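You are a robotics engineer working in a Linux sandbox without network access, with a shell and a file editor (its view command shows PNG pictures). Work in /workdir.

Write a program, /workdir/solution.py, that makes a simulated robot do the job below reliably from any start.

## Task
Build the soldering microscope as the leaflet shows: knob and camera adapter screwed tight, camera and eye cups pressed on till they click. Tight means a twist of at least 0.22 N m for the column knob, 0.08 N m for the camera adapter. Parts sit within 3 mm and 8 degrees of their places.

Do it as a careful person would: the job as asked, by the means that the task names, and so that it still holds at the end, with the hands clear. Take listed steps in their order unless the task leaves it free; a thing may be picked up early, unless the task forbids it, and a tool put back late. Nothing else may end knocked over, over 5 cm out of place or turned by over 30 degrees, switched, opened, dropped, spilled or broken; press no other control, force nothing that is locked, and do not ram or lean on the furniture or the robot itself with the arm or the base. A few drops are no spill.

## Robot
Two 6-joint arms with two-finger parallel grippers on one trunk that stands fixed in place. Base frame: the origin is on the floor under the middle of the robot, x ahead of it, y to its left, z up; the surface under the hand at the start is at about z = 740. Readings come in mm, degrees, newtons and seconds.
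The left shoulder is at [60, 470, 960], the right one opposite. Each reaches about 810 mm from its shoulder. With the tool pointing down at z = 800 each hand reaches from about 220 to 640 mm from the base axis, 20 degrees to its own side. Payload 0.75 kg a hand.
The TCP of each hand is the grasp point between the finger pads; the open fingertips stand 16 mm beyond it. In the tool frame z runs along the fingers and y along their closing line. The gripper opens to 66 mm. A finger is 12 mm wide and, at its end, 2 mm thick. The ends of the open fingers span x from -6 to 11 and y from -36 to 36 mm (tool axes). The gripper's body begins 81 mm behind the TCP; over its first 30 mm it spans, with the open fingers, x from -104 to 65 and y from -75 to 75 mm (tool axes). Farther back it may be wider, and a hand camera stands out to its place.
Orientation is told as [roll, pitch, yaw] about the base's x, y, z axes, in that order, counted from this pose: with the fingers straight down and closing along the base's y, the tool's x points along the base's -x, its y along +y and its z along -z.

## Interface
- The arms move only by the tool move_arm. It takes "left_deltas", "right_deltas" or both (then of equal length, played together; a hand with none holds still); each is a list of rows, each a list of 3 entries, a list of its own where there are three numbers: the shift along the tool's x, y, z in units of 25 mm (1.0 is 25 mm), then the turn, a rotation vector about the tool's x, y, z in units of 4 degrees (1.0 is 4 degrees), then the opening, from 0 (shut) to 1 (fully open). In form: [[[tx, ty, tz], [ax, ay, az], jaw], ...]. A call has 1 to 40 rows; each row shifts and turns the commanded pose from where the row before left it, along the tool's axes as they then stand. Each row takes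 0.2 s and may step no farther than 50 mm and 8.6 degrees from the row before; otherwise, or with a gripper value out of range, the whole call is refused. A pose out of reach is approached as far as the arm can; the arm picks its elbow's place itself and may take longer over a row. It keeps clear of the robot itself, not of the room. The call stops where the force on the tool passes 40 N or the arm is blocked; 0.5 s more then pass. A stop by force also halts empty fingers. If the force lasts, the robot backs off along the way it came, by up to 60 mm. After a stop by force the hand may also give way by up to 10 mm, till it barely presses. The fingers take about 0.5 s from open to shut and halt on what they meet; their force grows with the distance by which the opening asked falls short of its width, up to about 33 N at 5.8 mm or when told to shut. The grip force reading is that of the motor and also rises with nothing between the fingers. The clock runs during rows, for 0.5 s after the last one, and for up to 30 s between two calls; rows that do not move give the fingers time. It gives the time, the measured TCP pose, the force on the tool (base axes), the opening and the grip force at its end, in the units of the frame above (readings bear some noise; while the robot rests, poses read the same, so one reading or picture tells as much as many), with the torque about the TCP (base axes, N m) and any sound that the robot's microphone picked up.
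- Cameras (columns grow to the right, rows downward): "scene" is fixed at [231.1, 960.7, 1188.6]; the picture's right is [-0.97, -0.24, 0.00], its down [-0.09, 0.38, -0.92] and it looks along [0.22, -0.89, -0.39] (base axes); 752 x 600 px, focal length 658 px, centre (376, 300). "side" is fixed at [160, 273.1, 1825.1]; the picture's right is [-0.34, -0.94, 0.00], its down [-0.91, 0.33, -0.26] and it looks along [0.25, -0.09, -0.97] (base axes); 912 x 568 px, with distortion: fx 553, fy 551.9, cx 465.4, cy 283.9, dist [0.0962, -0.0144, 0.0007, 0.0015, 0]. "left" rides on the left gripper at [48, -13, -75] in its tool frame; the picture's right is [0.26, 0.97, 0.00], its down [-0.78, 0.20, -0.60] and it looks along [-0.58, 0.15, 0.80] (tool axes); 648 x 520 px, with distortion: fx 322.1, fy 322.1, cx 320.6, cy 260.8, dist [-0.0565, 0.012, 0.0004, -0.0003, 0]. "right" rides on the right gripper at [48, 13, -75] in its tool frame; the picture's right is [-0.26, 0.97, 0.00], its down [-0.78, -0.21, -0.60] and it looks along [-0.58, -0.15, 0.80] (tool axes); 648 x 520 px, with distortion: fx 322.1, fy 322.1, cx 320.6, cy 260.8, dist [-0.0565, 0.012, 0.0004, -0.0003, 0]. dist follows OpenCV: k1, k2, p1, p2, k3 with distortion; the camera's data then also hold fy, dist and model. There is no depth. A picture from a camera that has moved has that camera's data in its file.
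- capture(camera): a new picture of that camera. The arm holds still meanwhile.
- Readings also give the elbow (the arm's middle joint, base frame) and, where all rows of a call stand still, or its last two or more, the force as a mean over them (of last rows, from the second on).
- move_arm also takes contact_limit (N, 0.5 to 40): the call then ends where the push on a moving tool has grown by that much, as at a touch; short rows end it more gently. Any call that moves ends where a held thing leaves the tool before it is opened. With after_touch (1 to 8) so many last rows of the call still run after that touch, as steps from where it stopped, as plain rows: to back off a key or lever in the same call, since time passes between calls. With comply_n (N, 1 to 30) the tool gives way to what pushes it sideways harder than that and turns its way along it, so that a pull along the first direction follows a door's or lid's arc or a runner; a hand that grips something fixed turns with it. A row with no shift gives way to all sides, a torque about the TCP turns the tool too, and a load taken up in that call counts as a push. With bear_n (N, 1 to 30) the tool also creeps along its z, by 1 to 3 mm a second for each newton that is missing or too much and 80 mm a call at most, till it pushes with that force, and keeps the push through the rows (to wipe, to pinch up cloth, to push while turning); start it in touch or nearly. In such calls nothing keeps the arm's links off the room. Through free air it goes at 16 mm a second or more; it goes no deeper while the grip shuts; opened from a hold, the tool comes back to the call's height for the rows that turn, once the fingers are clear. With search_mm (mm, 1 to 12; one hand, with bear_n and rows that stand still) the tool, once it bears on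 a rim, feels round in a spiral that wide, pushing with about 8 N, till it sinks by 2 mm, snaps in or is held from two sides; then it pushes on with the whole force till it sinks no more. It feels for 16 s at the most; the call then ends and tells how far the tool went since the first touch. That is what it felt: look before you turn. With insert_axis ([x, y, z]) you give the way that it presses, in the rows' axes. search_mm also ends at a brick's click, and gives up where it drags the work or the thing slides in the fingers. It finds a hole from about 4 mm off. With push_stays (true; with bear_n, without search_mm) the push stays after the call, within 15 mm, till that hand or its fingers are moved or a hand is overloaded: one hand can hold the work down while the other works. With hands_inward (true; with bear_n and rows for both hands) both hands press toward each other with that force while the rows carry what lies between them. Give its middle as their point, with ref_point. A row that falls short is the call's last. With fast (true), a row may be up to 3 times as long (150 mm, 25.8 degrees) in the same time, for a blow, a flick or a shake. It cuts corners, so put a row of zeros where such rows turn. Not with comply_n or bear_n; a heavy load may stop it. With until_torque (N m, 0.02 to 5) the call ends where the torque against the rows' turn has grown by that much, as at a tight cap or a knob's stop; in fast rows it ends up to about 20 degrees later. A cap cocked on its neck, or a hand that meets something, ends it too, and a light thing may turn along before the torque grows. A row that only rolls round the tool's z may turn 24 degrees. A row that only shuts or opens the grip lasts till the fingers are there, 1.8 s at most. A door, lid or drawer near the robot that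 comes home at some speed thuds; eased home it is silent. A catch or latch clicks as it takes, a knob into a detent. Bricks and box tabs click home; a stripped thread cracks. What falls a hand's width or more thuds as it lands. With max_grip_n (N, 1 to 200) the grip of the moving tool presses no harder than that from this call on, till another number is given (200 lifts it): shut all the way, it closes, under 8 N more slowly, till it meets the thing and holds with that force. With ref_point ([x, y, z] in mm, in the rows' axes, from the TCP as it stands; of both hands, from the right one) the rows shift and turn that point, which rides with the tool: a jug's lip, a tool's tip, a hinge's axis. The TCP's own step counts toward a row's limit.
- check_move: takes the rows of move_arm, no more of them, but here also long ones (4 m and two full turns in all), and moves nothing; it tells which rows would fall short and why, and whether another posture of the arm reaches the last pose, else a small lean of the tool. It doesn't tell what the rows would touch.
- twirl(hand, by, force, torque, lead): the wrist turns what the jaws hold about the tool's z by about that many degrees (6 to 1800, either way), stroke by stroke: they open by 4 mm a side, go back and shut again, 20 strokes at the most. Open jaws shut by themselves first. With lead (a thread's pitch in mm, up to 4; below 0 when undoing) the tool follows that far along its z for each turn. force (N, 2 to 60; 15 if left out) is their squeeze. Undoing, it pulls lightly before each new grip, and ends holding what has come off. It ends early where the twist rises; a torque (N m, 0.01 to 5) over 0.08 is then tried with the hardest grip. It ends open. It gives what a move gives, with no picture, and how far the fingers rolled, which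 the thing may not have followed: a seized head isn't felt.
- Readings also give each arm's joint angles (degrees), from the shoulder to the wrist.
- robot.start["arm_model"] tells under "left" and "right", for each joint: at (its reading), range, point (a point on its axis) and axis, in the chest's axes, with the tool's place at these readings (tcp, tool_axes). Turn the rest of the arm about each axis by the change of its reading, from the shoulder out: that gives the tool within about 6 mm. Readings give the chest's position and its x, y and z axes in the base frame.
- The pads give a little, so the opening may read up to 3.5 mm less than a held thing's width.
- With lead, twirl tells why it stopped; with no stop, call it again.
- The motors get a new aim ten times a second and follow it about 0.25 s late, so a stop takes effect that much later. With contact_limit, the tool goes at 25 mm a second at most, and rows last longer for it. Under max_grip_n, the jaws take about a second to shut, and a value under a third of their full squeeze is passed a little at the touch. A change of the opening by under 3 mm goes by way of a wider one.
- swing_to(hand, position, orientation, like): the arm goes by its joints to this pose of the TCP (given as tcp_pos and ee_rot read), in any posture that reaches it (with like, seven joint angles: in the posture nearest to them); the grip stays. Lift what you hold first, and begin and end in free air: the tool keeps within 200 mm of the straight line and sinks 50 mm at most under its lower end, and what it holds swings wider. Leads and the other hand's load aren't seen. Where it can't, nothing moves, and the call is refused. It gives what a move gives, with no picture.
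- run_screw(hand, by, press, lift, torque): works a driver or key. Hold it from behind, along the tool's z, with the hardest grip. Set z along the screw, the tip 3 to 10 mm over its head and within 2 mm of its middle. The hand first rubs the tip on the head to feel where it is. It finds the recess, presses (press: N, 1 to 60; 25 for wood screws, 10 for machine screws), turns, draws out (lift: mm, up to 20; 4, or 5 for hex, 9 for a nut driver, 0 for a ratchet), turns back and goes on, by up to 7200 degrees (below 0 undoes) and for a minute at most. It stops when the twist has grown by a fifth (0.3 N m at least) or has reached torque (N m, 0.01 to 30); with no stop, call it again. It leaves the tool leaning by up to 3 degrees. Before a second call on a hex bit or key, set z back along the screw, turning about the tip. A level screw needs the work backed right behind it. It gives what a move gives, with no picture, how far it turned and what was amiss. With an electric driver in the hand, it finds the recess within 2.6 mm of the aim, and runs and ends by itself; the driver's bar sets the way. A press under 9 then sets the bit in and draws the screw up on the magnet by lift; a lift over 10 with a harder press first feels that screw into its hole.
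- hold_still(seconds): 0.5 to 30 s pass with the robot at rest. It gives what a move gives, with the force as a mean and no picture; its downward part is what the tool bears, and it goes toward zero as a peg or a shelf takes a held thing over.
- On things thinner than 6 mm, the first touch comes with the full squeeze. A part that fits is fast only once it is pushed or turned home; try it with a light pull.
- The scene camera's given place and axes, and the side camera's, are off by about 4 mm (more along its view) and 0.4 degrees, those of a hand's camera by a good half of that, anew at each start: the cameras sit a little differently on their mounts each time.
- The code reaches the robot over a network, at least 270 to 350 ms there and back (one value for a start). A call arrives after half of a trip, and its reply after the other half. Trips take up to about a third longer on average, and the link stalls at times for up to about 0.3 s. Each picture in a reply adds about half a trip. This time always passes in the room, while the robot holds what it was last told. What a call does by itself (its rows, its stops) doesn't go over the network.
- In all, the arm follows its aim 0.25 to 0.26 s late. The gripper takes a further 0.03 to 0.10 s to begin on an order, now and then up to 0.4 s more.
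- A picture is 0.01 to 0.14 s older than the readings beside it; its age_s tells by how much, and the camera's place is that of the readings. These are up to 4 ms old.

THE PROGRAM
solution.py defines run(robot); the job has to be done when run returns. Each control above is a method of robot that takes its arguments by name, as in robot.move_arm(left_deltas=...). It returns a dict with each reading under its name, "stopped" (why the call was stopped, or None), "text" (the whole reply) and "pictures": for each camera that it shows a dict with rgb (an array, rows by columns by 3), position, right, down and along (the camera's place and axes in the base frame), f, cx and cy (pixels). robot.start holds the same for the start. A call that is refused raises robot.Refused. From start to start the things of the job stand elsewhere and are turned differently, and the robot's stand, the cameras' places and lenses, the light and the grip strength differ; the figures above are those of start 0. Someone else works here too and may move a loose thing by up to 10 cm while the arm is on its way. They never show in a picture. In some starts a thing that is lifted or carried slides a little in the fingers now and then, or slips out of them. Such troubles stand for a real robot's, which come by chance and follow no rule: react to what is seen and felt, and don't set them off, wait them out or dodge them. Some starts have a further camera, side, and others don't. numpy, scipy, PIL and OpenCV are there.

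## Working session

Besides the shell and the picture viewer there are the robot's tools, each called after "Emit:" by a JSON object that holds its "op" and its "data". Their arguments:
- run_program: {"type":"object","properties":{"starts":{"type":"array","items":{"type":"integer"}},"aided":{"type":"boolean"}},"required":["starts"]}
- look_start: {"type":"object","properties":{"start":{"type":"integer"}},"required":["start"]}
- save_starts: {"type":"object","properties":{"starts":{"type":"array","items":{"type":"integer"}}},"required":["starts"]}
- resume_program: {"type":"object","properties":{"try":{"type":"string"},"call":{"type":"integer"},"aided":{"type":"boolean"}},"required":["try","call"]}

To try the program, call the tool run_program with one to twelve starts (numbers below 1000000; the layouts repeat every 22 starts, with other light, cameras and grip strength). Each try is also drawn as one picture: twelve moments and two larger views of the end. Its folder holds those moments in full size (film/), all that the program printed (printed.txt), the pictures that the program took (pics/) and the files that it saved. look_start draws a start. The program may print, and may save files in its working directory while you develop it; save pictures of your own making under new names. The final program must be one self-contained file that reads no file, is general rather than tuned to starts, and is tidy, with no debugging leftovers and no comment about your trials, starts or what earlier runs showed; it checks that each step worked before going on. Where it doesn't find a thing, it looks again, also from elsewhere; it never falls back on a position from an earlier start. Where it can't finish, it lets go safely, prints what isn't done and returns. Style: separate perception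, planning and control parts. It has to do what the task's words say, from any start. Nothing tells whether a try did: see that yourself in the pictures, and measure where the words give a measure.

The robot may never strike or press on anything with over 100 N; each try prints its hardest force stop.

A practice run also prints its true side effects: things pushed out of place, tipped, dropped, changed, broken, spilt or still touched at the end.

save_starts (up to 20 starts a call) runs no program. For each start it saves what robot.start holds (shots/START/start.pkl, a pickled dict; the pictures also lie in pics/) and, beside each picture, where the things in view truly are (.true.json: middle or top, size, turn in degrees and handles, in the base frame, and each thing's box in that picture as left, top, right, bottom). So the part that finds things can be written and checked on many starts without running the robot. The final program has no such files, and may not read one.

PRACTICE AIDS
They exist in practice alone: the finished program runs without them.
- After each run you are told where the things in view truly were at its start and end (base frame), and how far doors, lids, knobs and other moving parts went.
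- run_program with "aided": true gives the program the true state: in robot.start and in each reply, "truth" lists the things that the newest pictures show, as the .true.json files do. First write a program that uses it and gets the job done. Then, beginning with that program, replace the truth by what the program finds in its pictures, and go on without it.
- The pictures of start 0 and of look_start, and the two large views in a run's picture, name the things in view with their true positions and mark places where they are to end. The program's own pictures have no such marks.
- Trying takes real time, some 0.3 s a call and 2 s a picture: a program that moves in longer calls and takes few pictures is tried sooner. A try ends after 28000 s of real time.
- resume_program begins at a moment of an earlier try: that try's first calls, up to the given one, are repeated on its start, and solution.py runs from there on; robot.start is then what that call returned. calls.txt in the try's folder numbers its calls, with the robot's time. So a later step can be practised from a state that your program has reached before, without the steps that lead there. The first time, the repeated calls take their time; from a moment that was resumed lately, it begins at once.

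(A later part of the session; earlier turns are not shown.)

```bash
cd /workdir && cat src/f_grasps.py
```

```text
# ======================================================================================
# Planning: where the parts belong, how to grip them, and which hand takes them there
# ======================================================================================


class Step:
    """One step of the leaflet: a kind of part and its seat, in the frame of the part that bears it or of the stand.

    The part meets its mate `travel` above the seat; the fingers may let go `drop` above it. A part with a thread
    of some `pitch` is tight at some `twist` (N m).
    """

    def __init__(self, kind, seat, travel, on=None, drop=0.0, pitch=0.0, twist=0.0, clicks=False):
        self.kind, self.seat, self.travel, self.on = kind, seat, travel, on
        self.drop, self.pitch, self.twist, self.clicks = drop, pitch, twist, clicks
        self.mouth, self.locks, self.thing = kind.mouth, clicks or pitch > 0, None

    def bearer(self, world):
        return world.stand if self.on is None else self.on.thing

    def goal(self, world):
        return (world.stand.pose if self.on is None else self.on.frame(world)) @ self.seat

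    def swing(self, world):
        """The turn about its mouth that would set the seated part straight."""
        return yaw_of(inverse(self.thing.pose) @ self.goal(world))

    def way_out(self, world, thing, spare):
        """The shift that takes a part off this mate, or else just up, with some room to spare."""
        seat = self.goal(world) @ pose(self.mouth)
        mouth = apply(inverse(seat), apply(thing.pose, self.mouth if thing.pose[2, 2] > 0 else 2 * thing.kind.middle))
        if norm(mouth[:2]) < 6 and -5 < mouth[2] < self.travel + 5:
            return seat[:3, 2] * (self.travel - mouth[2] + spare)
        return 2 * spare * UP

    def frame(self, world):
        """Pose of the seated part; a round one is given the turn of its seat."""
        goal, actual = self.goal(world), self.thing.pose
        if not self.kind.is_round:
            return actual
        return pose(actual[:3, 3], swing(goal[:3, 2], actual[:3, 2]) @ goal[:3, :3])


def leaflet_steps():
    def on_column(z):
        return pose((COLUMN_X, 0, z))

    sides = (-1, 1)
    light = Step(RING_LIGHT, pose((0, 0, 119.4)), 92.8)
    holder = Step(FOCUS_ARM, pose((0, 0, 165.4)), 46.8)
    zoom = Step(ZOOM, pose((0, 0, -14.2)), 31.6, holder)
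    head = Step(HEAD, pose((0, 0, 69.8)), 8.2, zoom)
    adapter = Step(ADAPTER, pose((12, 0, 31.6)), 5.2, head, pitch=1.0, twist=0.08)
    eyepieces = [Step(EYEPIECE, pose((-16.7, 33 * side, 31.6), rot_y(-30)) @ pose((0, 0, 7.8)), 21.3, head) for side in sides]
    return [Step(PLATE, pose((0, 0, 22.7)), 4.5, drop=2.5),
            *(Step(CLIP, pose((42, 34 * side, BASE_TOP)), 8) for side in sides),
            *(Step(LAMP, pose((0, 69 * side, BASE_TOP), rot_z(-90 * side)), 14) for side in sides),
            light, Step(LENS, pose((0, 0, 5.5)), 10, light), Step(SLEEVE, on_column(143.4), 68.8), holder,
            Step(WASHER, on_column(209.4), 2.8, drop=3.0), Step(KNOB, on_column(213.4), 5.3, pitch=1.25, twist=0.22),
            zoom, head, adapter, Step(CAMERA, pose((0, 0, 32.1)), 5.8, adapter, clicks=True), *eyepieces,
            *(Step(CUP, pose((0, 0, 43.8)), 5.4, eyepiece, clicks=True) for eyepiece in eyepieces)]


ALL_ROUND = range(0, 360, 15)
PAD = np.array([(x, 0, z) for x in np.arange(-8.5, 13) for z in np.arange(-3.5, 17)
                if -1.6 - 0.35 * (16.5 - z) < x < 8.4 + 0.2 * (17.5 - z)])
FINGERTIP = FINGER_SKIN[FINGER_SKIN[:, 2] > -2]
FINGER_SHANK = FINGER_SKIN[FINGER_SKIN[:, 2] <= -2]


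def patch(width, span, tips, frame=None, turns=(0,), cost=0.0, from_below=False, slack=14.0):
    """Grips across a surface that spans a range of heights along the z of a frame: (tool pose, width, opening, contact, cost).

    The fingers lean by any angle and reach down to one of the heights `tips`. They have the surface amid their
    pads or, at some cost, near their ends.
    """
    frames = [pose() if frame is None else frame]
    frames += [frames[0] @ pose(UP * sum(span), rot_x(180))] * from_below
    grips = []
    for lean, roll, tip in itertools.product(range(0, 91, 10), (0, 180), tips):
        axes = rot_y(-lean) @ TOOL_DOWN @ rot_z(roll)
        lowest = min(axes[2] @ TIP_FRONT, axes[2] @ TIP_BACK)
        heights, before = PAD @ axes[2] - lowest + tip, -99.0
        for start, shallow in ((-4, 0.0), (10, 0.8), (14, 2.0)):
            touching = PAD[(heights > span[0]) & (heights < span[1]) & (PAD[:, 2] > start)]
            if len(touching) > 8 and touching.mean(0) @ axes[0] > before + 2:
                before = touching.mean(0) @ axes[0]
                tool = pose((-before, 0, tip - lowest), axes)
                grips += [(base @ pose(rotation=rot_z(turn)) @ tool, width, min(width + slack, FULL_OPENING), touching.mean(0),
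                           cost + shallow + 6 / math.sqrt(len(touching)))
                          for base, turn in itertools.product(frames, turns)]
    return grips


def by_the_tips(grips):
    """Those of some grips that come square at a slim part, drawn back till the fingers barely pass its middle."""
    return [(tool @ pose((contact[2] - 16) * UP), width, opening, contact * [1, 1, 0] + 15.5 * UP, cost + 3)
            for tool, width, opening, contact, cost in grips if abs(tool[2, 2]) < 0.4 and 12 < contact[2] < 15]


def patches(kind):
    along, across = (0, 180), (90, 270)
    if kind is HEAD:
        grips = [patch(58, (9, 32), (11, 17), pose((0, y, 0)), across) for y in (-36, -18, 0, 18, 36)]
        grips += [patch(29.6, (6, 29), (10, 15), pose((-16.7, y, 31.6), rot_y(-30)), ALL_ROUND, 2.0) for y in (-33, 33)]
    elif kind is RING_LIGHT:
        grips = [patch(27.4, (1, 11.7), (2.5,), pose((x, 0, 0)), along) for x in (61, 70)]
        grips += [patch(39.6, (0, 24), (13,), pose(kind.mouth), ALL_ROUND, 0.5)]
        grips += [patch(18.1, (1, 15.4), (5, 9), pose(rot_z(turn) @ (0, 33, 0), rot_z(turn)), along, 3.0, slack=10.0)
                  for turn in (0, -20, -40, 180, 200, 220)]
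    elif kind is FOCUS_ARM:
        grips = patch(37.4, (8, 23), (14.5,), pose((63.2, 0, 21.6), rot_y(-47)), along, slack=8.0)
        grips = [[grip for grip in grips if grip[0][0, 2] > -0.1]]
    elif kind is LAMP:
        grips = [patch(25.6, (0, 15.5), (3,), None, ALL_ROUND, from_below=True),
                 patch(17.6, (16, 40), (18,), None, ALL_ROUND, 0.3, from_below=True),
                 by_the_tips(patch(25.6, (0, 15.5), (1, 3), None, range(5, 360, 10), from_below=True, slack=8.0))]
    elif kind is CLIP:
        grips = [patch(15.8, (9.7, 15.5), (8, 10.5), None, ALL_ROUND, from_below=True),
                 patch(15.8, (9.7, 15.5), (2, 5), None, (75, 90, 105, 255, 270, 285), 1.0, from_below=True, slack=9.0)]
    else:
        grips = [patch(*{PLATE: (56, (0, 9), (2.5, 3.5), None, across),
                         LENS: (55.6, (10.3, 19), (8, 12)),
                         SLEEVE: (35.6, (0, 22), (3, 8, 13)),
                         WASHER: (37.4, (-0.5, 4.5), (1,)),
                         KNOB: (39.6, (10, 22), (7, 11, 14)),
                         ZOOM: (57.8, (32.2, 69.6), (36, 45, 54)),
                         ADAPTER: (31.3, (0, 31.5), (7, 14, 20)),
                         CAMERA: (44, (8.5, 32), (8, 14, 19)),
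                         EYEPIECE: (29.7, (22, 43.8), (21, 26, 30)),
                         CUP: (34, (0, 13), (1.5, 3, 7))}[kind], from_below=not kind.reversible)]
    return sum(grips, [])


def room_of(field, tools, opening):
    """How much of the wanted clearance the hand has in each of some poses: little at its tips, more behind."""
    body, room = np.r_[BODY_SKIN, WRIST_SKIN], np.full(len(tools), 1.0)
    stages = ((field.coarse, body[::9]), (field.fine, both_fingers(FINGERTIP, opening)),
              (field.coarse, both_fingers(FINGER_SHANK, opening)), (field.coarse, body))
    for measure, points in stages:
        alive = room > LEAST_ROOM
        room[alive] = np.minimum(room[alive], least(measure, tools[alive], points, np.minimum(5.2 - 0.16 * points[:, 2], 18)))
    return room


LEAST_ROOM, GRIP_TWIST = 0.25, 37.0


class Grips:
    """Tool poses in a part's frame, each with the fingers' opening, the width and the place on the pads that they meet, and a cost.

    The part's weight twists a grip about its closing line by the share of `levers` that is upright.
    """

    def __init__(self, poses, openings, widths=0.0, contacts=0.0, costs=0.0, levers=0.0):
        self.poses = poses
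        self.openings, self.widths, self.costs = (np.broadcast_to(values, len(poses)) for values in (openings, widths, costs))
        self.contacts, self.levers = (np.broadcast_to(values, (len(poses), 3)) for values in (contacts, levers))

    def __len__(self):
        return len(self.poses)

    def levers_of(self, point):
        """For each grip, what gives the torque about its closing line of a force at a point of the part."""
        middles = np.einsum("nij,nj->ni", self.poses[:, :3, :3], self.contacts) + self.poses[:, :3, 3]
        return np.cross(self.poses[:, :3, 1], point - middles)


@functools.cache
def grips_of(kind):
    """The ways to hold a kind of part in which the hand gets round it."""
    poses, widths, openings, contacts, costs = (np.array(column) for column in zip(*patches(kind)))
    field = Field(kind.skin.min(0) - 24, kind.skin.max(0) + 24, 2.0).plus(kind.solid)
    keep = least(field.coarse, poses, BODY_SKIN) > 8
    for width, opening in np.unique(np.c_[widths, openings], axis=0):
        for back, gap in ((0, width + 5), *((back, opening) for back in (0, 10, 20, 32, 45))):
            chosen = keep & (widths == width) & (openings == opening)
            keep[chosen] = least(field.fine, poses[chosen], both_fingers(FINGER_SKIN, gap) - back * UP) > (2.5 if gap > width + 12 else 0.5)
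    grips = Grips(poses[keep], openings[keep], widths[keep], contacts[keep], costs[keep])
    grips.levers = grips.levers_of(kind.centre)
    return grips


# Places on the parts that can swing on their seats, and the ways to push there to turn them anticlockwise.
POKES = {RING_LIGHT: [((0, 42, 8), (0, -1, 0))], FOCUS_ARM: [((0, 36.9, 9), (0, -1, 0))],
         HEAD: [((29, 36, 20), (-1, 0, 0)), ((-29, -36, 15), (1, 0, 0))]}


def pokes_at(point, way):
    """Poses of shut fingers whose foremost corner, along a way, is at a point."""
    axes = np.array([rot_z(turn) @ rot_y(-lean) @ TOOL_DOWN @ rot_z(roll)
                     for turn, lean, roll in itertools.product(range(0, 360, 20), range(20, 91, 10), range(0, 360, 45))])
    ends = both_fingers(np.array([TIP_FRONT, TIP_BACK]) + (0, 1.4, 0), 0) @ axes.transpose(0, 2, 1)
    poses = np.array([pose(point - end[(end @ way).argmax()], turn) for end, turn in zip(ends, axes)])
    return Grips(poses, 0.0, costs=3 * (1 - axes[:, :, 2] @ way))


def likenesses(kind, where):
    """The turns, in a part's own frame, after which it looks the same; a round one's first has its y level."""
    start = math.degrees(math.atan2(where[2, 1], where[2, 0])) if kind.is_round else 0.0
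    turns = [pose(rotation=rot_z(start + turn)) for turn in np.arange(0, 360, kind.period or 15)]
    flips = [pose(), pose(2 * kind.middle * UP, rot_x(180))][:1 + kind.reversible]
    return np.array([turn @ flip for flip in flips for turn in turns])


class Site:
    """A pose of a part, with the cost of each grip of each hand there, and the likeness with which it is least.

    The fingers may let go short of it by `leeway`.
    """

    def __init__(self, kind, where, cost=0.0, leeway=0 * UP):
        self.pose, self.cost, self.leeway, self.likenesses = where, cost, leeway, likenesses(kind, where)
        self.costs, self.choice = None, None


class Move:
    """One carry: a hand takes a part, with the tool at `grip` in its frame, lifts it and brings it to the pose `goal`."""

    def __init__(self, thing, grips, source, site, choice, lift, is_final):
        taken, left = source.likenesses[source.choice[choice]], site.likenesses[site.choice[choice]]
        self.thing, self.hand, self.index, self.lift, self.is_final = thing, HANDS[choice[0]], choice[1], lift, is_final
        self.grip, self.goal = taken @ grips.poses[self.index], site.pose @ left @ inverse(taken)
        self.width, self.opening, self.contact = grips.widths[self.index], grips.openings[self.index], grips.contacts[self.index]


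class Bench:
    """The free ground round the stand, on a grid in the mat's frame."""

    CELL = 8.0

    def __init__(self, world, without):
        self.mat = world.mat.pose
        x, y = np.meshgrid(np.arange(BENCH_X[0] + 6, 200, self.CELL), np.arange(-BENCH_Y + 25, BENCH_Y - 25, self.CELL), indexing="ij")
        self.spots = np.stack([x, y, ground_height(x, y)], -1)
        places = apply(self.mat, self.spots + 5 * UP)
        others = [t.solid for t in world.things() if t not in (*without, world.mat)] + world.clutter
        self.room = Solid.union(others).distance(places.reshape(-1, 3), 50.0).reshape(x.shape).astype(np.float32)
        self.room[(self.spots[..., 2] == BASE_TOP) | (cv2.morphologyEx(self.spots[..., 2], cv2.MORPH_GRADIENT, np.ones((3, 3))) > 0)] = 0
        left, right = (np.linalg.norm((places - shoulder(hand))[..., :2], axis=-1) for hand in HANDS)
        self.zones = np.maximum(left, right) / 50, np.abs(left - 470) / 120, np.abs(right - 470) / 120
        self.middle = places.reshape(-1, 3)[self.zones[0].argmin()] + (70, 0, 0)

    def places(self, kind, axes, counts):
        """Poses of a part, turned by `axes`, on level ground: so many within reach of both hands, of the left and of the right."""
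        skin = (kind.skin - kind.middle) @ axes.T
        half = math.ceil(kind.radius / self.CELL)
        footprint = np.zeros((2 * half + 1,) * 2, np.uint8)
        cv2.fillConvexPoly(footprint, cv2.convexHull(np.rint(skin[:, 1::-1] / self.CELL + half).astype(np.int32)), 1)
        room = cv2.erode(self.room, footprint, borderValue=0)
        for zone, count in zip(self.zones, counts):
            costs = np.where(room > 9, zone - room / 22, np.inf)
            for _ in range(count):
                if np.isfinite(costs.min()):
                    spot = self.spots.reshape(-1, 3)[costs.argmin()]
                    costs[np.linalg.norm(self.spots - spot, axis=-1) < 45] = np.inf
                    yield self.mat @ pose(spot - skin[:, 2].min() * UP - axes @ kind.middle, axes)


class Planner:
    """Finds the carries that take a part to its seat, if need be by way of free places on the bench."""

    REGRASP, GOOD_ENOUGH, TOLERABLE = 3.0, 4.0, 11.0
    LIFTS = (0 * UP, 50 * UP)

    def __init__(self, world, calibrations, thing, ignored=(), further=()):
        self.world, self.calibrations, self.thing, self.kind = world, calibrations, thing, thing.kind
        self.grips, self.without = grips_of(thing.kind), [thing, *ignored]
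        self.field = world.field(self.without, further)

    def bench(self):
        return Bench(self.world, self.without)

    @property
    def other_rests(self):
        """Besides upright, the rests that are most like how the part lies, and on a side rather than upside down."""
        rests = [] if self.kind.reversible else self.kind.rests[1:]
        return sorted(rests, key=lambda rest: norm(rest[2] - self.thing.pose[2, :3]) + 3 * abs(rest[2, 2]))[:2]

    def rate(self, site, rises=LIFTS, wanted=True, strokes=False):
        """Rates the grips at a site; the part also has to be in reach when shifted by each of `rises`."""
        grips, frames = self.grips, site.pose @ site.likenesses
        weight = self.kind.weight * (not self.thing.seated)
        twists = np.abs(frames[:, 2, :3] @ grips.levers.T) * weight / GRIP_TWIST
        wanted = wanted & (twists.min(0) < 1)
        tools, twists = frames[:, None] @ grips.poses[wanted], twists[:, wanted]
        openings = np.broadcast_to(grips.openings[wanted], twists.shape)
        costs = np.full((len(HANDS),) + twists.shape, np.inf)
        for index, hand in enumerate(HANDS):
            wrists = tools[..., :3, 3] - WRIST_TO_TCP * tools[..., :3, 2]
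            chosen = (twists < 1) & (wrists[..., 2] > TABLE_Z + 70) & (np.linalg.norm(wrists - shoulder(hand), axis=-1) < 625)
            if chosen.any():
                poses = np.array([tools[chosen] + pose(rise) - pose() for rise in rises] + [tools[chosen] @ pose(-40 * UP)])
                postures = self.calibrations[hand].rough_joints(poses)
                twisted = (np.ptp(np.nan_to_num(postures), axis=0).max(-1) > 50) | (strokes & (np.abs(postures[0, :, 5]) > 140))
                strain = np.fmax(gravity_loads(hand, postures[0])[:, 0] - 0.88, 0) / 0.04
                costs[index, chosen] = np.where(twisted, np.inf, awkwardness(postures).max(0) + 2 * twists[chosen] ** 2 + weight * strain ** 2)
        for opening in np.unique(grips.openings):
            chosen = np.isfinite(costs).any(0) & (openings == opening)
            room = room_of(self.field, tools[chosen] + pose(site.leeway) - pose(), opening)
            costs[:, chosen] += np.where(room > LEAST_ROOM, 5 * (1 - room) ** 2, np.inf)
        if strokes:
            ahead = np.maximum.accumulate([np.roll(costs, k, 1) for k in range(8)])
            costs = np.min([ahead[k] + 14 / k - 2 for k in range(2, 8)], 0)
        site.costs, site.choice = np.full((len(HANDS), len(grips)), np.inf), np.zeros((len(HANDS), len(grips)), int)
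        site.costs[:, wanted], site.choice[:, wanted] = costs.min(1) + grips.costs[wanted] / 2, costs.argmin(1)
        return site

    def source(self, lift):
        """The site where the part is; grips like those that have failed cost more."""
        source = self.rate(Site(self.kind, self.thing.pose), (0 * UP, lift))
        for failed in self.thing.shunned:
            alike = (self.grips.poses[:, :3, :3] * self.grips.poses[failed.index, :3, :3]).sum((1, 2)) - 3
            source.costs[HANDS.index(failed.hand)] += 2.5 * np.exp(6 * alike)
        return source

    def stops(self, rests, wanted=True, leeway=0.0):
        """Rated sites where the part can be set down."""
        sites = []
        for rest in rests:
            alike = self.kind.is_round and abs(rest[2, 2]) > 0.99
            for yaw in range(0, 1 if alike else int(self.kind.period or 360), 30):
                sites += [self.rate(Site(self.kind, place, self.REGRASP + 2 * (rest[2, 2] < 0.99), leeway * UP), wanted=wanted)
                          for place in self.bench.places(self.kind, rot_z(yaw) @ rest, (7, 3, 3) if alike else (3, 1, 1))]
        return sites

    def best_carry(self, source, options, lift, target=None):
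        """The least cost and its carry, given sites with the cost of each grip from there on; no carry if it is infinite."""
        cost, site, costs = min((((source.costs + costs).min(), site, costs) for site, costs in options),
                                key=lambda option: option[0], default=(np.inf, None, None))
        if np.isinf(cost):
            return cost, None
        choice = np.unravel_index((source.costs + costs).argmin(), source.costs.shape)
        return cost, Move(self.thing, self.grips, source, site, choice, lift, site is target)

    def plan(self, step):
        """The cost of the best way to the seat of a step, and its first carry."""
        seat, lift = step.goal(self.world), step.way_out(self.world, self.thing, 25.0)
        source, target = self.source(lift), Site(self.kind, seat, leeway=step.drop * seat[:3, 2])
        self.rate(target, (0 * UP, (step.travel + 25) * seat[:3, 2]), strokes=step.pitch > 0)
        target.costs += (self.grips.levers_of(step.mouth)[:, 2] / 35) ** 2
        usable = np.isfinite(np.minimum(source.costs, target.costs)).any(0)
        options, onward, upright = [(target, target.costs)], target.costs, self.kind.rests[:1]
        for rests, wanted, rounds, enough in ((upright, usable, 1, self.GOOD_ENOUGH), (upright + self.other_rests, True, 3, self.TOLERABLE)):
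            if (source.costs + onward).min() > enough and np.isfinite(source.costs.min() + target.costs.min()):
                stops = self.stops(rests, wanted)
                for _ in range(rounds):
                    options += [(site, site.costs + site.cost + (site.costs + onward).min()) for site in stops]
                    onward = np.min([costs for _, costs in options], 0)
        return self.best_carry(source, options, lift, target)

    def make_way(self, step):
        """A carry that takes a loose part out of the way, where that opens a way to the seat; else None."""
        points = np.array([self.thing.middle, self.bench.middle, step.goal(self.world)[:3, 3]])
        others = [t for t in self.world.loose() if t is not self.thing]
        others.sort(key=lambda t: t.solid.distance(points, 999).min())
        for count in range(1, min(len(others), 8) + 1):
            if Planner(self.world, self.calibrations, self.thing, others[:count]).plan(step)[1] is not None:
                moves = (Planner(self.world, self.calibrations, t).set_aside(points) for t in others[count - 1::-1])
                return next(filter(None, moves), None)
        return None

    def set_aside(self, points):
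        """A carry to a place well away from some points, best on the side of the hand that is nearer the stand."""
        source = self.source(self.LIFTS[1])
        far = np.array([[norm(self.world.stand.middle - shoulder(hand)) / 100] for hand in HANDS])
        stops = self.stops(self.kind.rests[:1] + self.other_rests[:1], np.isfinite(source.costs).any(0))
        options = [(site, site.costs + site.cost + far) for site in stops if np.linalg.norm(points - site.pose[:3, 3], axis=1).min() > 150]
        return self.best_carry(source, options, self.LIFTS[1])[1]

    def put_away(self, hand, place, opening):
        """A pose on the bench at which a hand can leave the part, which it holds at a place in its tool frame."""
        self.grips = Grips(inverse(place)[None], opening)
        hand, as_held = HANDS.index(hand), self.thing.pose[:3, :3]
        for rests, leeway in ((self.kind.rests[:1] + self.other_rests, 5.0), (self.kind.rests[:1] + [as_held], 18.0)):
            site = min(self.stops(rests, leeway=leeway), key=lambda site: site.cost + site.costs[hand, 0], default=None)
            if site is not None and np.isfinite(site.costs[hand, 0]):
                return shifted(site.pose @ site.likenesses[site.choice[hand, 0]], (leeway - 5.0) * UP)
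        raise Setback(f"there is no room to put the {self.kind.name} down")

    def in_place(self, hands, strokes=False):
        """The best grip, by one of some hands, of the part where it is seated; None if there is none."""
        site = self.rate(Site(self.kind, self.thing.pose), (0 * UP,), strokes=strokes)
        return self.best_carry(site, [(site, [[0 if hand in hands else np.inf] for hand in HANDS])], 0 * UP)[1]

    def poke(self, turn):
        """The best pose of shut fingers to turn the seated part one way, with the way back as its lift; None if there is none."""
        self.field, options = self.field.plus(self.thing.solid), []
        for point, way in np.array(POKES[self.kind]) * [1, np.sign(turn), 1]:
            self.grips, away = pokes_at(point, way), -self.thing.pose[:3, :3] @ way
            site = self.rate(Site(self.kind, self.thing.pose, leeway=4 * away), (0 * UP, 35 * away))
            options.append(self.best_carry(site, [(site, 0.0)], away))
        return min(options, key=lambda option: option[0])[1]
```

```bash
cd /workdir && cat src/g_control.py; cat dev/drv.py dev/sim.py
```

```text
# ======================================================================================
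# Control: moving soft arms with friction to where they should be
# ======================================================================================

STILL = ([0.0, 0.0, 0.0], [0.0, 0.0, 0.0])
PLAY, PLAY_UNDER_LOAD = np.array([0.28, 0.22, 0.46, 0.16, 0.13, 0.33]), np.array([0, 0.72, 0, 0, 0, 0])
SAG = np.array([1.7, 0.7, 0.55, 0.32])
STIFFNESS = np.array([1.2, 3.0, 3.3, 0.5, 0.45, 0.17])


def eased(length):
    """Shares of a way of `length` full rows at which rows end, with a gentle start and stop."""
    steps = np.array([0.4, 0.8] + [1.0] * max(math.ceil(length - 2.4), 0) + [0.7, 0.35, 0.15])
    return np.cumsum(steps) / steps.sum()


class Arm:
    """One arm with its gripper and camera.

    A joint stays put while its command lies within its play of it, and trails the command by that much while
    it moves. `slack` is the command less the reading, apart from the arm's sag; each move is led by the play.
    """

    def __init__(self, robot, hand):
        self.robot, self.hand = robot, hand
        self.calibration = Calibration(hand)
        self.slack, self.jaw = np.zeros(6), 1.0
        self.hold, self.partner, self.sounds = None, None, []
        self.read(robot.start)

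    def settle_on(self, T):
        """Refines the coarse joint readings so that they give the finer reading of the tool's pose."""
        for _ in range(3):
            now, points, axes = chain(self.hand, self.q)
            change = np.c_[np.radians(np.cross(axes, now[:3, 3] - points)), 3 * axes]
            gap = twist_between(now, T) * [1, 1, 1, 3, 3, 3]
            self.q = self.q + np.linalg.solve(change @ change.T + 0.02 * np.eye(6), change @ gap)

    def read(self, reply):
        roll, pitch, yaw = reply[f"{self.hand}_ee_rot"]
        self.q = np.delete(np.array(reply[f"{self.hand}_joint angles"], float), 2)
        self.settle_on(pose(reply[f"{self.hand}_tcp_pos"], rot_z(yaw) @ rot_y(pitch) @ rot_x(roll) @ TOOL_DOWN))
        self.opening = float(reply[f"{self.hand}_opening"])
        self.force = np.array(reply[f"{self.hand}_wrist_force"], float)
        self.torque = np.array(reply[f"{self.hand}_wrist_torque"], float)
        self.stopped = reply.get("stopped")
        self.sounds += re.findall("snap|click|pop", " ".join(re.findall("heard.*", reply.get("text", "").lower())))
        if self.hold is not None:
            self.held.pose = self.tool @ self.hold.place

    @property
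    def held(self):
        return self.hold and self.hold.thing

    @property
    def tool(self):
        return self.calibration.tool(self.q)

    @property
    def solid(self):
        return arm_solid(self.hand, self.q, self.tool, self.opening)

    def picture(self):
        """A new view from the hand's camera, whose pose is still the motors' reading."""
        return View(self.robot.capture(camera=self.hand)["pictures"][self.hand])

    def play(self, q):
        """The joints' play in one posture or many; at the shoulder it grows with the load."""
        return PLAY + PLAY_UNDER_LOAD * np.abs(gravity_loads(self.hand, q)[..., :1])

    def aim(self, command):
        """The tool pose to ask for, so that the sagging joints get a command."""
        return forward(self.hand, command - np.r_[0, SAG * gravity_loads(self.hand, command), 0])

    def send(self, commands, rest=2, wait=0, **options):
        """Plays commanded joint postures as rows, with some rows at rest before and after."""
        rows, command = [STILL] * wait, self.q + self.slack
        before = self.aim(command)
        for command in commands:
            after = self.aim(command)
            step = inverse(before) @ after
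            turn = vec_of(step[:3, :3]).round(4)
            count = max(1, math.ceil(norm(step[:3, 3]) / 48), math.ceil(norm(turn) / 8.3))
            rows += [((rot_vec(-turn * k / count) @ step[:3, 3] / (25 * count)).tolist(), (turn / (4 * count)).tolist())
                     for k in range(count)]
            before = after
        rows = [[*row, self.jaw] for row in rows + [STILL] * rest]
        for first in range(0, len(rows), 40):
            reply, resting = self.robot.move_arm(**{f"{self.hand}_deltas": rows[first:first + 40]}, **options), self.partner.q
            self.read(reply)
            self.partner.read(reply)
            self.partner.slack = self.partner.slack + resting - self.partner.q
            if self.stopped:
                break
        self.slack = np.zeros(6) if self.stopped else command - self.q
        if self.held is not None and "left the tool" in (self.stopped or ""):
            raise Slip(f"the {self.held.kind.name} slipped from the fingers")

    def lead(self, postures):
        """For each posture in turn, the slack with which each joint gets there; a joint at rest is eased."""
        slacks, before, slack = [], self.q, self.slack
        for q, play in zip(postures, self.play(postures)):
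            moving = np.abs(q - before) > 0.004
            slack = np.where(moving, np.sign(q - before) * play, np.clip(slack, -0.6 * play, 0.6 * play))
            slacks.append(slack)
            before = np.where(moving, q, before)
        return np.array(slacks)

    def follow(self, postures, **options):
        """Moves through joint postures in free air."""
        start, slacks = self.q, self.lead(postures)
        self.send(postures + slacks, **options)
        if not self.stopped:
            play = self.play(postures[-1])
            way = np.sign(slacks[-1]) * (np.abs(slacks[-1]) > 0.9 * play)
            arrived = (way != 0) & (((self.q - start) * way > 0.04) | (np.abs(postures[-1] - start) > 4))
            self.slack = np.where(arrived, way * play, np.clip(self.slack, -play, play))

    def travel(self, postures, gaps):
        """Moves along a route, the slower the less room there is."""
        tools = forward(self.hand, postures)
        steps = np.array([twist_between(a, b) for a, b in zip(tools, tools[1:])])
        rows = np.max([np.linalg.norm(steps[:, :3], axis=1) / 36, np.linalg.norm(steps[:, 3:], axis=1) / 7,
                       np.abs(np.diff(postures, axis=0)).max(1) / 8], 0)
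        pace = np.clip(gaps[1:] / TRAVEL_GAP, 0.4, 1.0 if self.hold is None else 0.75)
        length = np.r_[0, np.cumsum(rows / pace + 1e-9)]
        places = eased(length[-1]) * length[-1]
        self.follow(np.array([np.interp(places, length, column) for column in postures.T]).T)

    def postures_along(self, poses):
        """Joint readings for true tool poses that lead on from where the tool is."""
        here = self.calibration.joints(self.tool)
        postures = [self.calibration.joints(T) for T in poses]
        if here is None or any(q is None for q in postures):
            raise Setback(f"the {self.hand} arm cannot reach that far")
        return np.array(postures) + (self.q - here if np.abs(self.q - here).max() < 1 else 0)

    def line(self, goal, step):
        """Tool poses on the straight way to a goal, at most `step` mm apart."""
        start = self.tool
        twist = twist_between(start, goal)
        length = max(norm(twist[:3]), 4 * norm(twist[3:])) / step
        shares = eased(length) if length > 2 else np.array([0.45, 0.85, 1.0])
        return [nudged(start, twist * share) for share in shares]

    def glide(self, goal, step=14.0, **options):
        """Moves the tool straight to a pose through free air."""
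        self.follow(self.postures_along(self.line(goal, step)), **options)

    def push(self, postures, force, **options):
        """Follows postures while in touch, with the joints wound up to exert a force at the TCP."""
        T, points, axes = chain(self.hand, self.q)
        windup = np.cross(axes, T[:3, 3] - points) @ force / 1000 / STIFFNESS
        shares = np.minimum(np.arange(1, len(postures) + 1) / min(len(postures), 3), 1)
        self.send(postures + self.lead(postures) + np.outer(shares, windup), **options)

    def press(self, goal, force=(0, 0, 0), step=3.0, **options):
        """Moves the tool straight toward a pose while in touch."""
        self.push(self.postures_along(self.line(goal, step)), force, **options)

    def learn(self, goal, gain, free=None):
        """Corrects the slack by how far the arm has missed a goal, or only the line through it along `free`."""
        miss = twist_between(self.tool, goal)
        if free is not None:
            miss = np.r_[miss[:3] - free * (miss[:3] @ free), 0, 0, 0]
        here, there = self.postures_along([self.tool, nudged(self.tool, miss)])
        self.slack = self.slack - gain * (there - here)

    def relax(self):
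        """Lets the command come back to where the arm is, so that it presses on nothing."""
        if np.abs(self.slack / self.play(self.q)).max() > 0.3:
            self.send([self.q + self.slack * share for share in (0.5, 0.15, 0.0)])

    def set_jaw(self, opening, rest=3, **options):
        self.jaw = float(np.clip(opening / FULL_OPENING, 0, 1))
        self.send([], rest=rest, **options)


class RunUp:
    """A repeatable way to bring an arm to poses along an axis.

    Each joint comes from the same side every time, and from far enough to take up its play.
    """

    PROFILE = np.array([(1, 1), (1, 1), (1, 1), (0.85, 0.55), (0.68, 0.15), (0.5, 0), (0.32, 0), (0.16, 0), (0.05, 0), (0, 0)])

    def __init__(self, arm, goal, axis, rise=15.0):
        low, high = arm.postures_along([goal, shifted(goal, rise * axis)])
        T, points, axes = chain(arm.hand, low)
        play, self.arm, self.way = arm.play(low), arm, high - low
        side = np.sign(self.way + 0.5 * play * np.clip(np.cross(axes, T[:3, 3] - points) @ axis / 100, -1, 1))
        travel = np.maximum(side * self.way, 0)
        self.lead = side * play
        self.offsets = side * (self.PROFILE @ [travel, np.maximum(play - travel, 0)]) - self.lead
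        self.offsets[:2] += 2 * self.lead

    def to(self, goal, **options):
        arm = self.arm
        end = arm.postures_along([goal])[0]
        back = float(np.clip((end + self.way - arm.q) @ self.way / (self.way @ self.way), 0, 1))
        lift = [arm.q + self.lead * lead + self.way * back * share for lead, share in ((0.6, 0.25), (1, 0.65))]
        arm.send(np.r_[lift, end + self.offsets], **options)

from c import *
import traceback
with_overlays()
START=int(os.getcwd().split('_start')[1]) if '_start' in os.getcwd() else -1
def limit(minutes):
    old=Rec.__getattr__
    def ga(s,n):
        if n in('move_arm','capture') and time.time()-s.t0>60*minutes: raise End()
        return old(s,n)
    Rec.__getattr__=ga
def chain_(robot,which=None,attempts=4,prepare=None):
    b=Builder(Rec(robot)); b.ATTEMPTS=attempts
    try:
        b.shop.take_stock(); checkpoint(b,'stock'); note('missing',[t.kind.name for t in b.world.parts if t.pose is None])
        if prepare: prepare(b)
        for i,step in enumerate(b.steps):
            if which is not None and i not in which: continue
            if step.on is not None and not(step.on.thing and step.on.thing.seated): continue
            try: b.do(step); checkpoint(b,f'{i}done'); note('DONE',i,step.kind.name)
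            except Setback as e:
                note('GAVE UP',e)
                if i in(5,7,8): return
                b.free_hands(step)
        b.STRAIGHT={s.kind:b.STRAIGHT[s.kind] for s in [b.steps[k] for k in(8,12,5)] if s.thing and s.thing.seated}
        b.set_straight(); checkpoint(b,'alldone'); note('FINISHED'); b.leave()
    except End: note('TIME UP')
    except Exception: note('CRASH',traceback.format_exc())
# offline smoke test: a kinematic fake robot with a known world and no pictures
from c import *
import g1,traceback
class FakeRobot:
    class Refused(Exception): pass
    def __init__(s):
        s.q={h:PARKED.copy() for h in HANDS}; s.open={h:66. for h in HANDS}; s.start=s.reply(); s.log=[]; s.rows=0; s.calls=0
    def reply(s,**k):
        r=dict(text='',stopped=None,pictures={})
        for h in HANDS:
            T=forward(h,s.q[h]); R=T[:3,:3]@TOOL_DOWN.T
            r.update({h+'_tcp_pos':T[:3,3],h+'_ee_rot':np.degrees([math.atan2(R[2,1],R[2,2]),-math.asin(R[2,0]),math.atan2(R[1,0],R[0,0])]),h+'_joint angles':np.insert(s.q[h],2,0),h+'_opening':s.open[h],h+'_wrist_force':np.zeros(3),h+'_wrist_torque':np.zeros(3)})
        return {**r,**k}
def install(b):
    r=b.shop.robot
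    def send(a,commands,rest=2,wait=0,**o):
        r.calls+=1; r.rows+=len(commands)+rest+wait; stop=None; q=a.q
        if 'until_torque' in o:
            r.n=getattr(r,'n',0)+1
            if r.n%19>=16: stop='the torque grew'; commands=commands[:1]
        for c in commands:
            assert np.isfinite(c).all(); p=a.play(q); q=np.clip(q,c-p,c+p)
        r.q[a.hand]=q; m=b.handler.moves.get(a.hand); r.open[a.hand]=a.jaw*66 if a.jaw else m.width
        a.read(r.reply(stopped=stop,text='heard: snap'*(a.slack is not None))); a.slack=(commands[-1]-q) if len(commands) else a.slack
    Arm.send=send
    class F:
        views=[None]; things=[]
        def misses(s,*a): return False
        def support(s,*a): return 1.
        def tally(s,*a): return np.array([1,1])
    Workshop.look=lambda s,*a,**k:F(); Workshop.interpret=Workshop.look; Workshop.shot=lambda *a:None
    L._ns.update(note=lambda *a:print('  ',*[x for x in a if isinstance(x,(str,int,float,Exception))]) if '-v' in sys.argv and a[0] in('==','range','steady','SETBACK') or a[0]=='SETBACK' else None,tell=lambda *a:None)
for s in [int(a) for a in sys.argv[1:] if a.isdigit()]:
    r=FakeRobot(); b=Builder(r); w,cal=g1.loadworld(s); b.world=b.shop.world=b.handler.world=w; b.ATTEMPTS=2; t0=time.time()
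    for h in HANDS: b.arms[h].calibration=cal[h]
    install(b); print('==',s)
    for st in b.steps:
        try: b.do(st)
        except Setback as e:
            print('FAILED',e); b.free_hands(st); t=st.thing=next(t for t in w.parts if t.kind is st.kind and not t.seated); t.pose=st.goal(w); t.seat_on(st.bearer(w),t.pose)
    for k,a in((8,3),(12,-3),(5,-3)):
        t=b.steps[k].thing; t.move_to(turned_about(t.pose,apply(t.pose,t.kind.mouth),rot_z(a))); b.handler.straighten(b.steps[k]); t.move_to(b.steps[k].goal(w))
    b.set_straight(); b.leave(); print('moves',r.calls,'rows',r.rows,'cpu',round(time.time()-t0))
```

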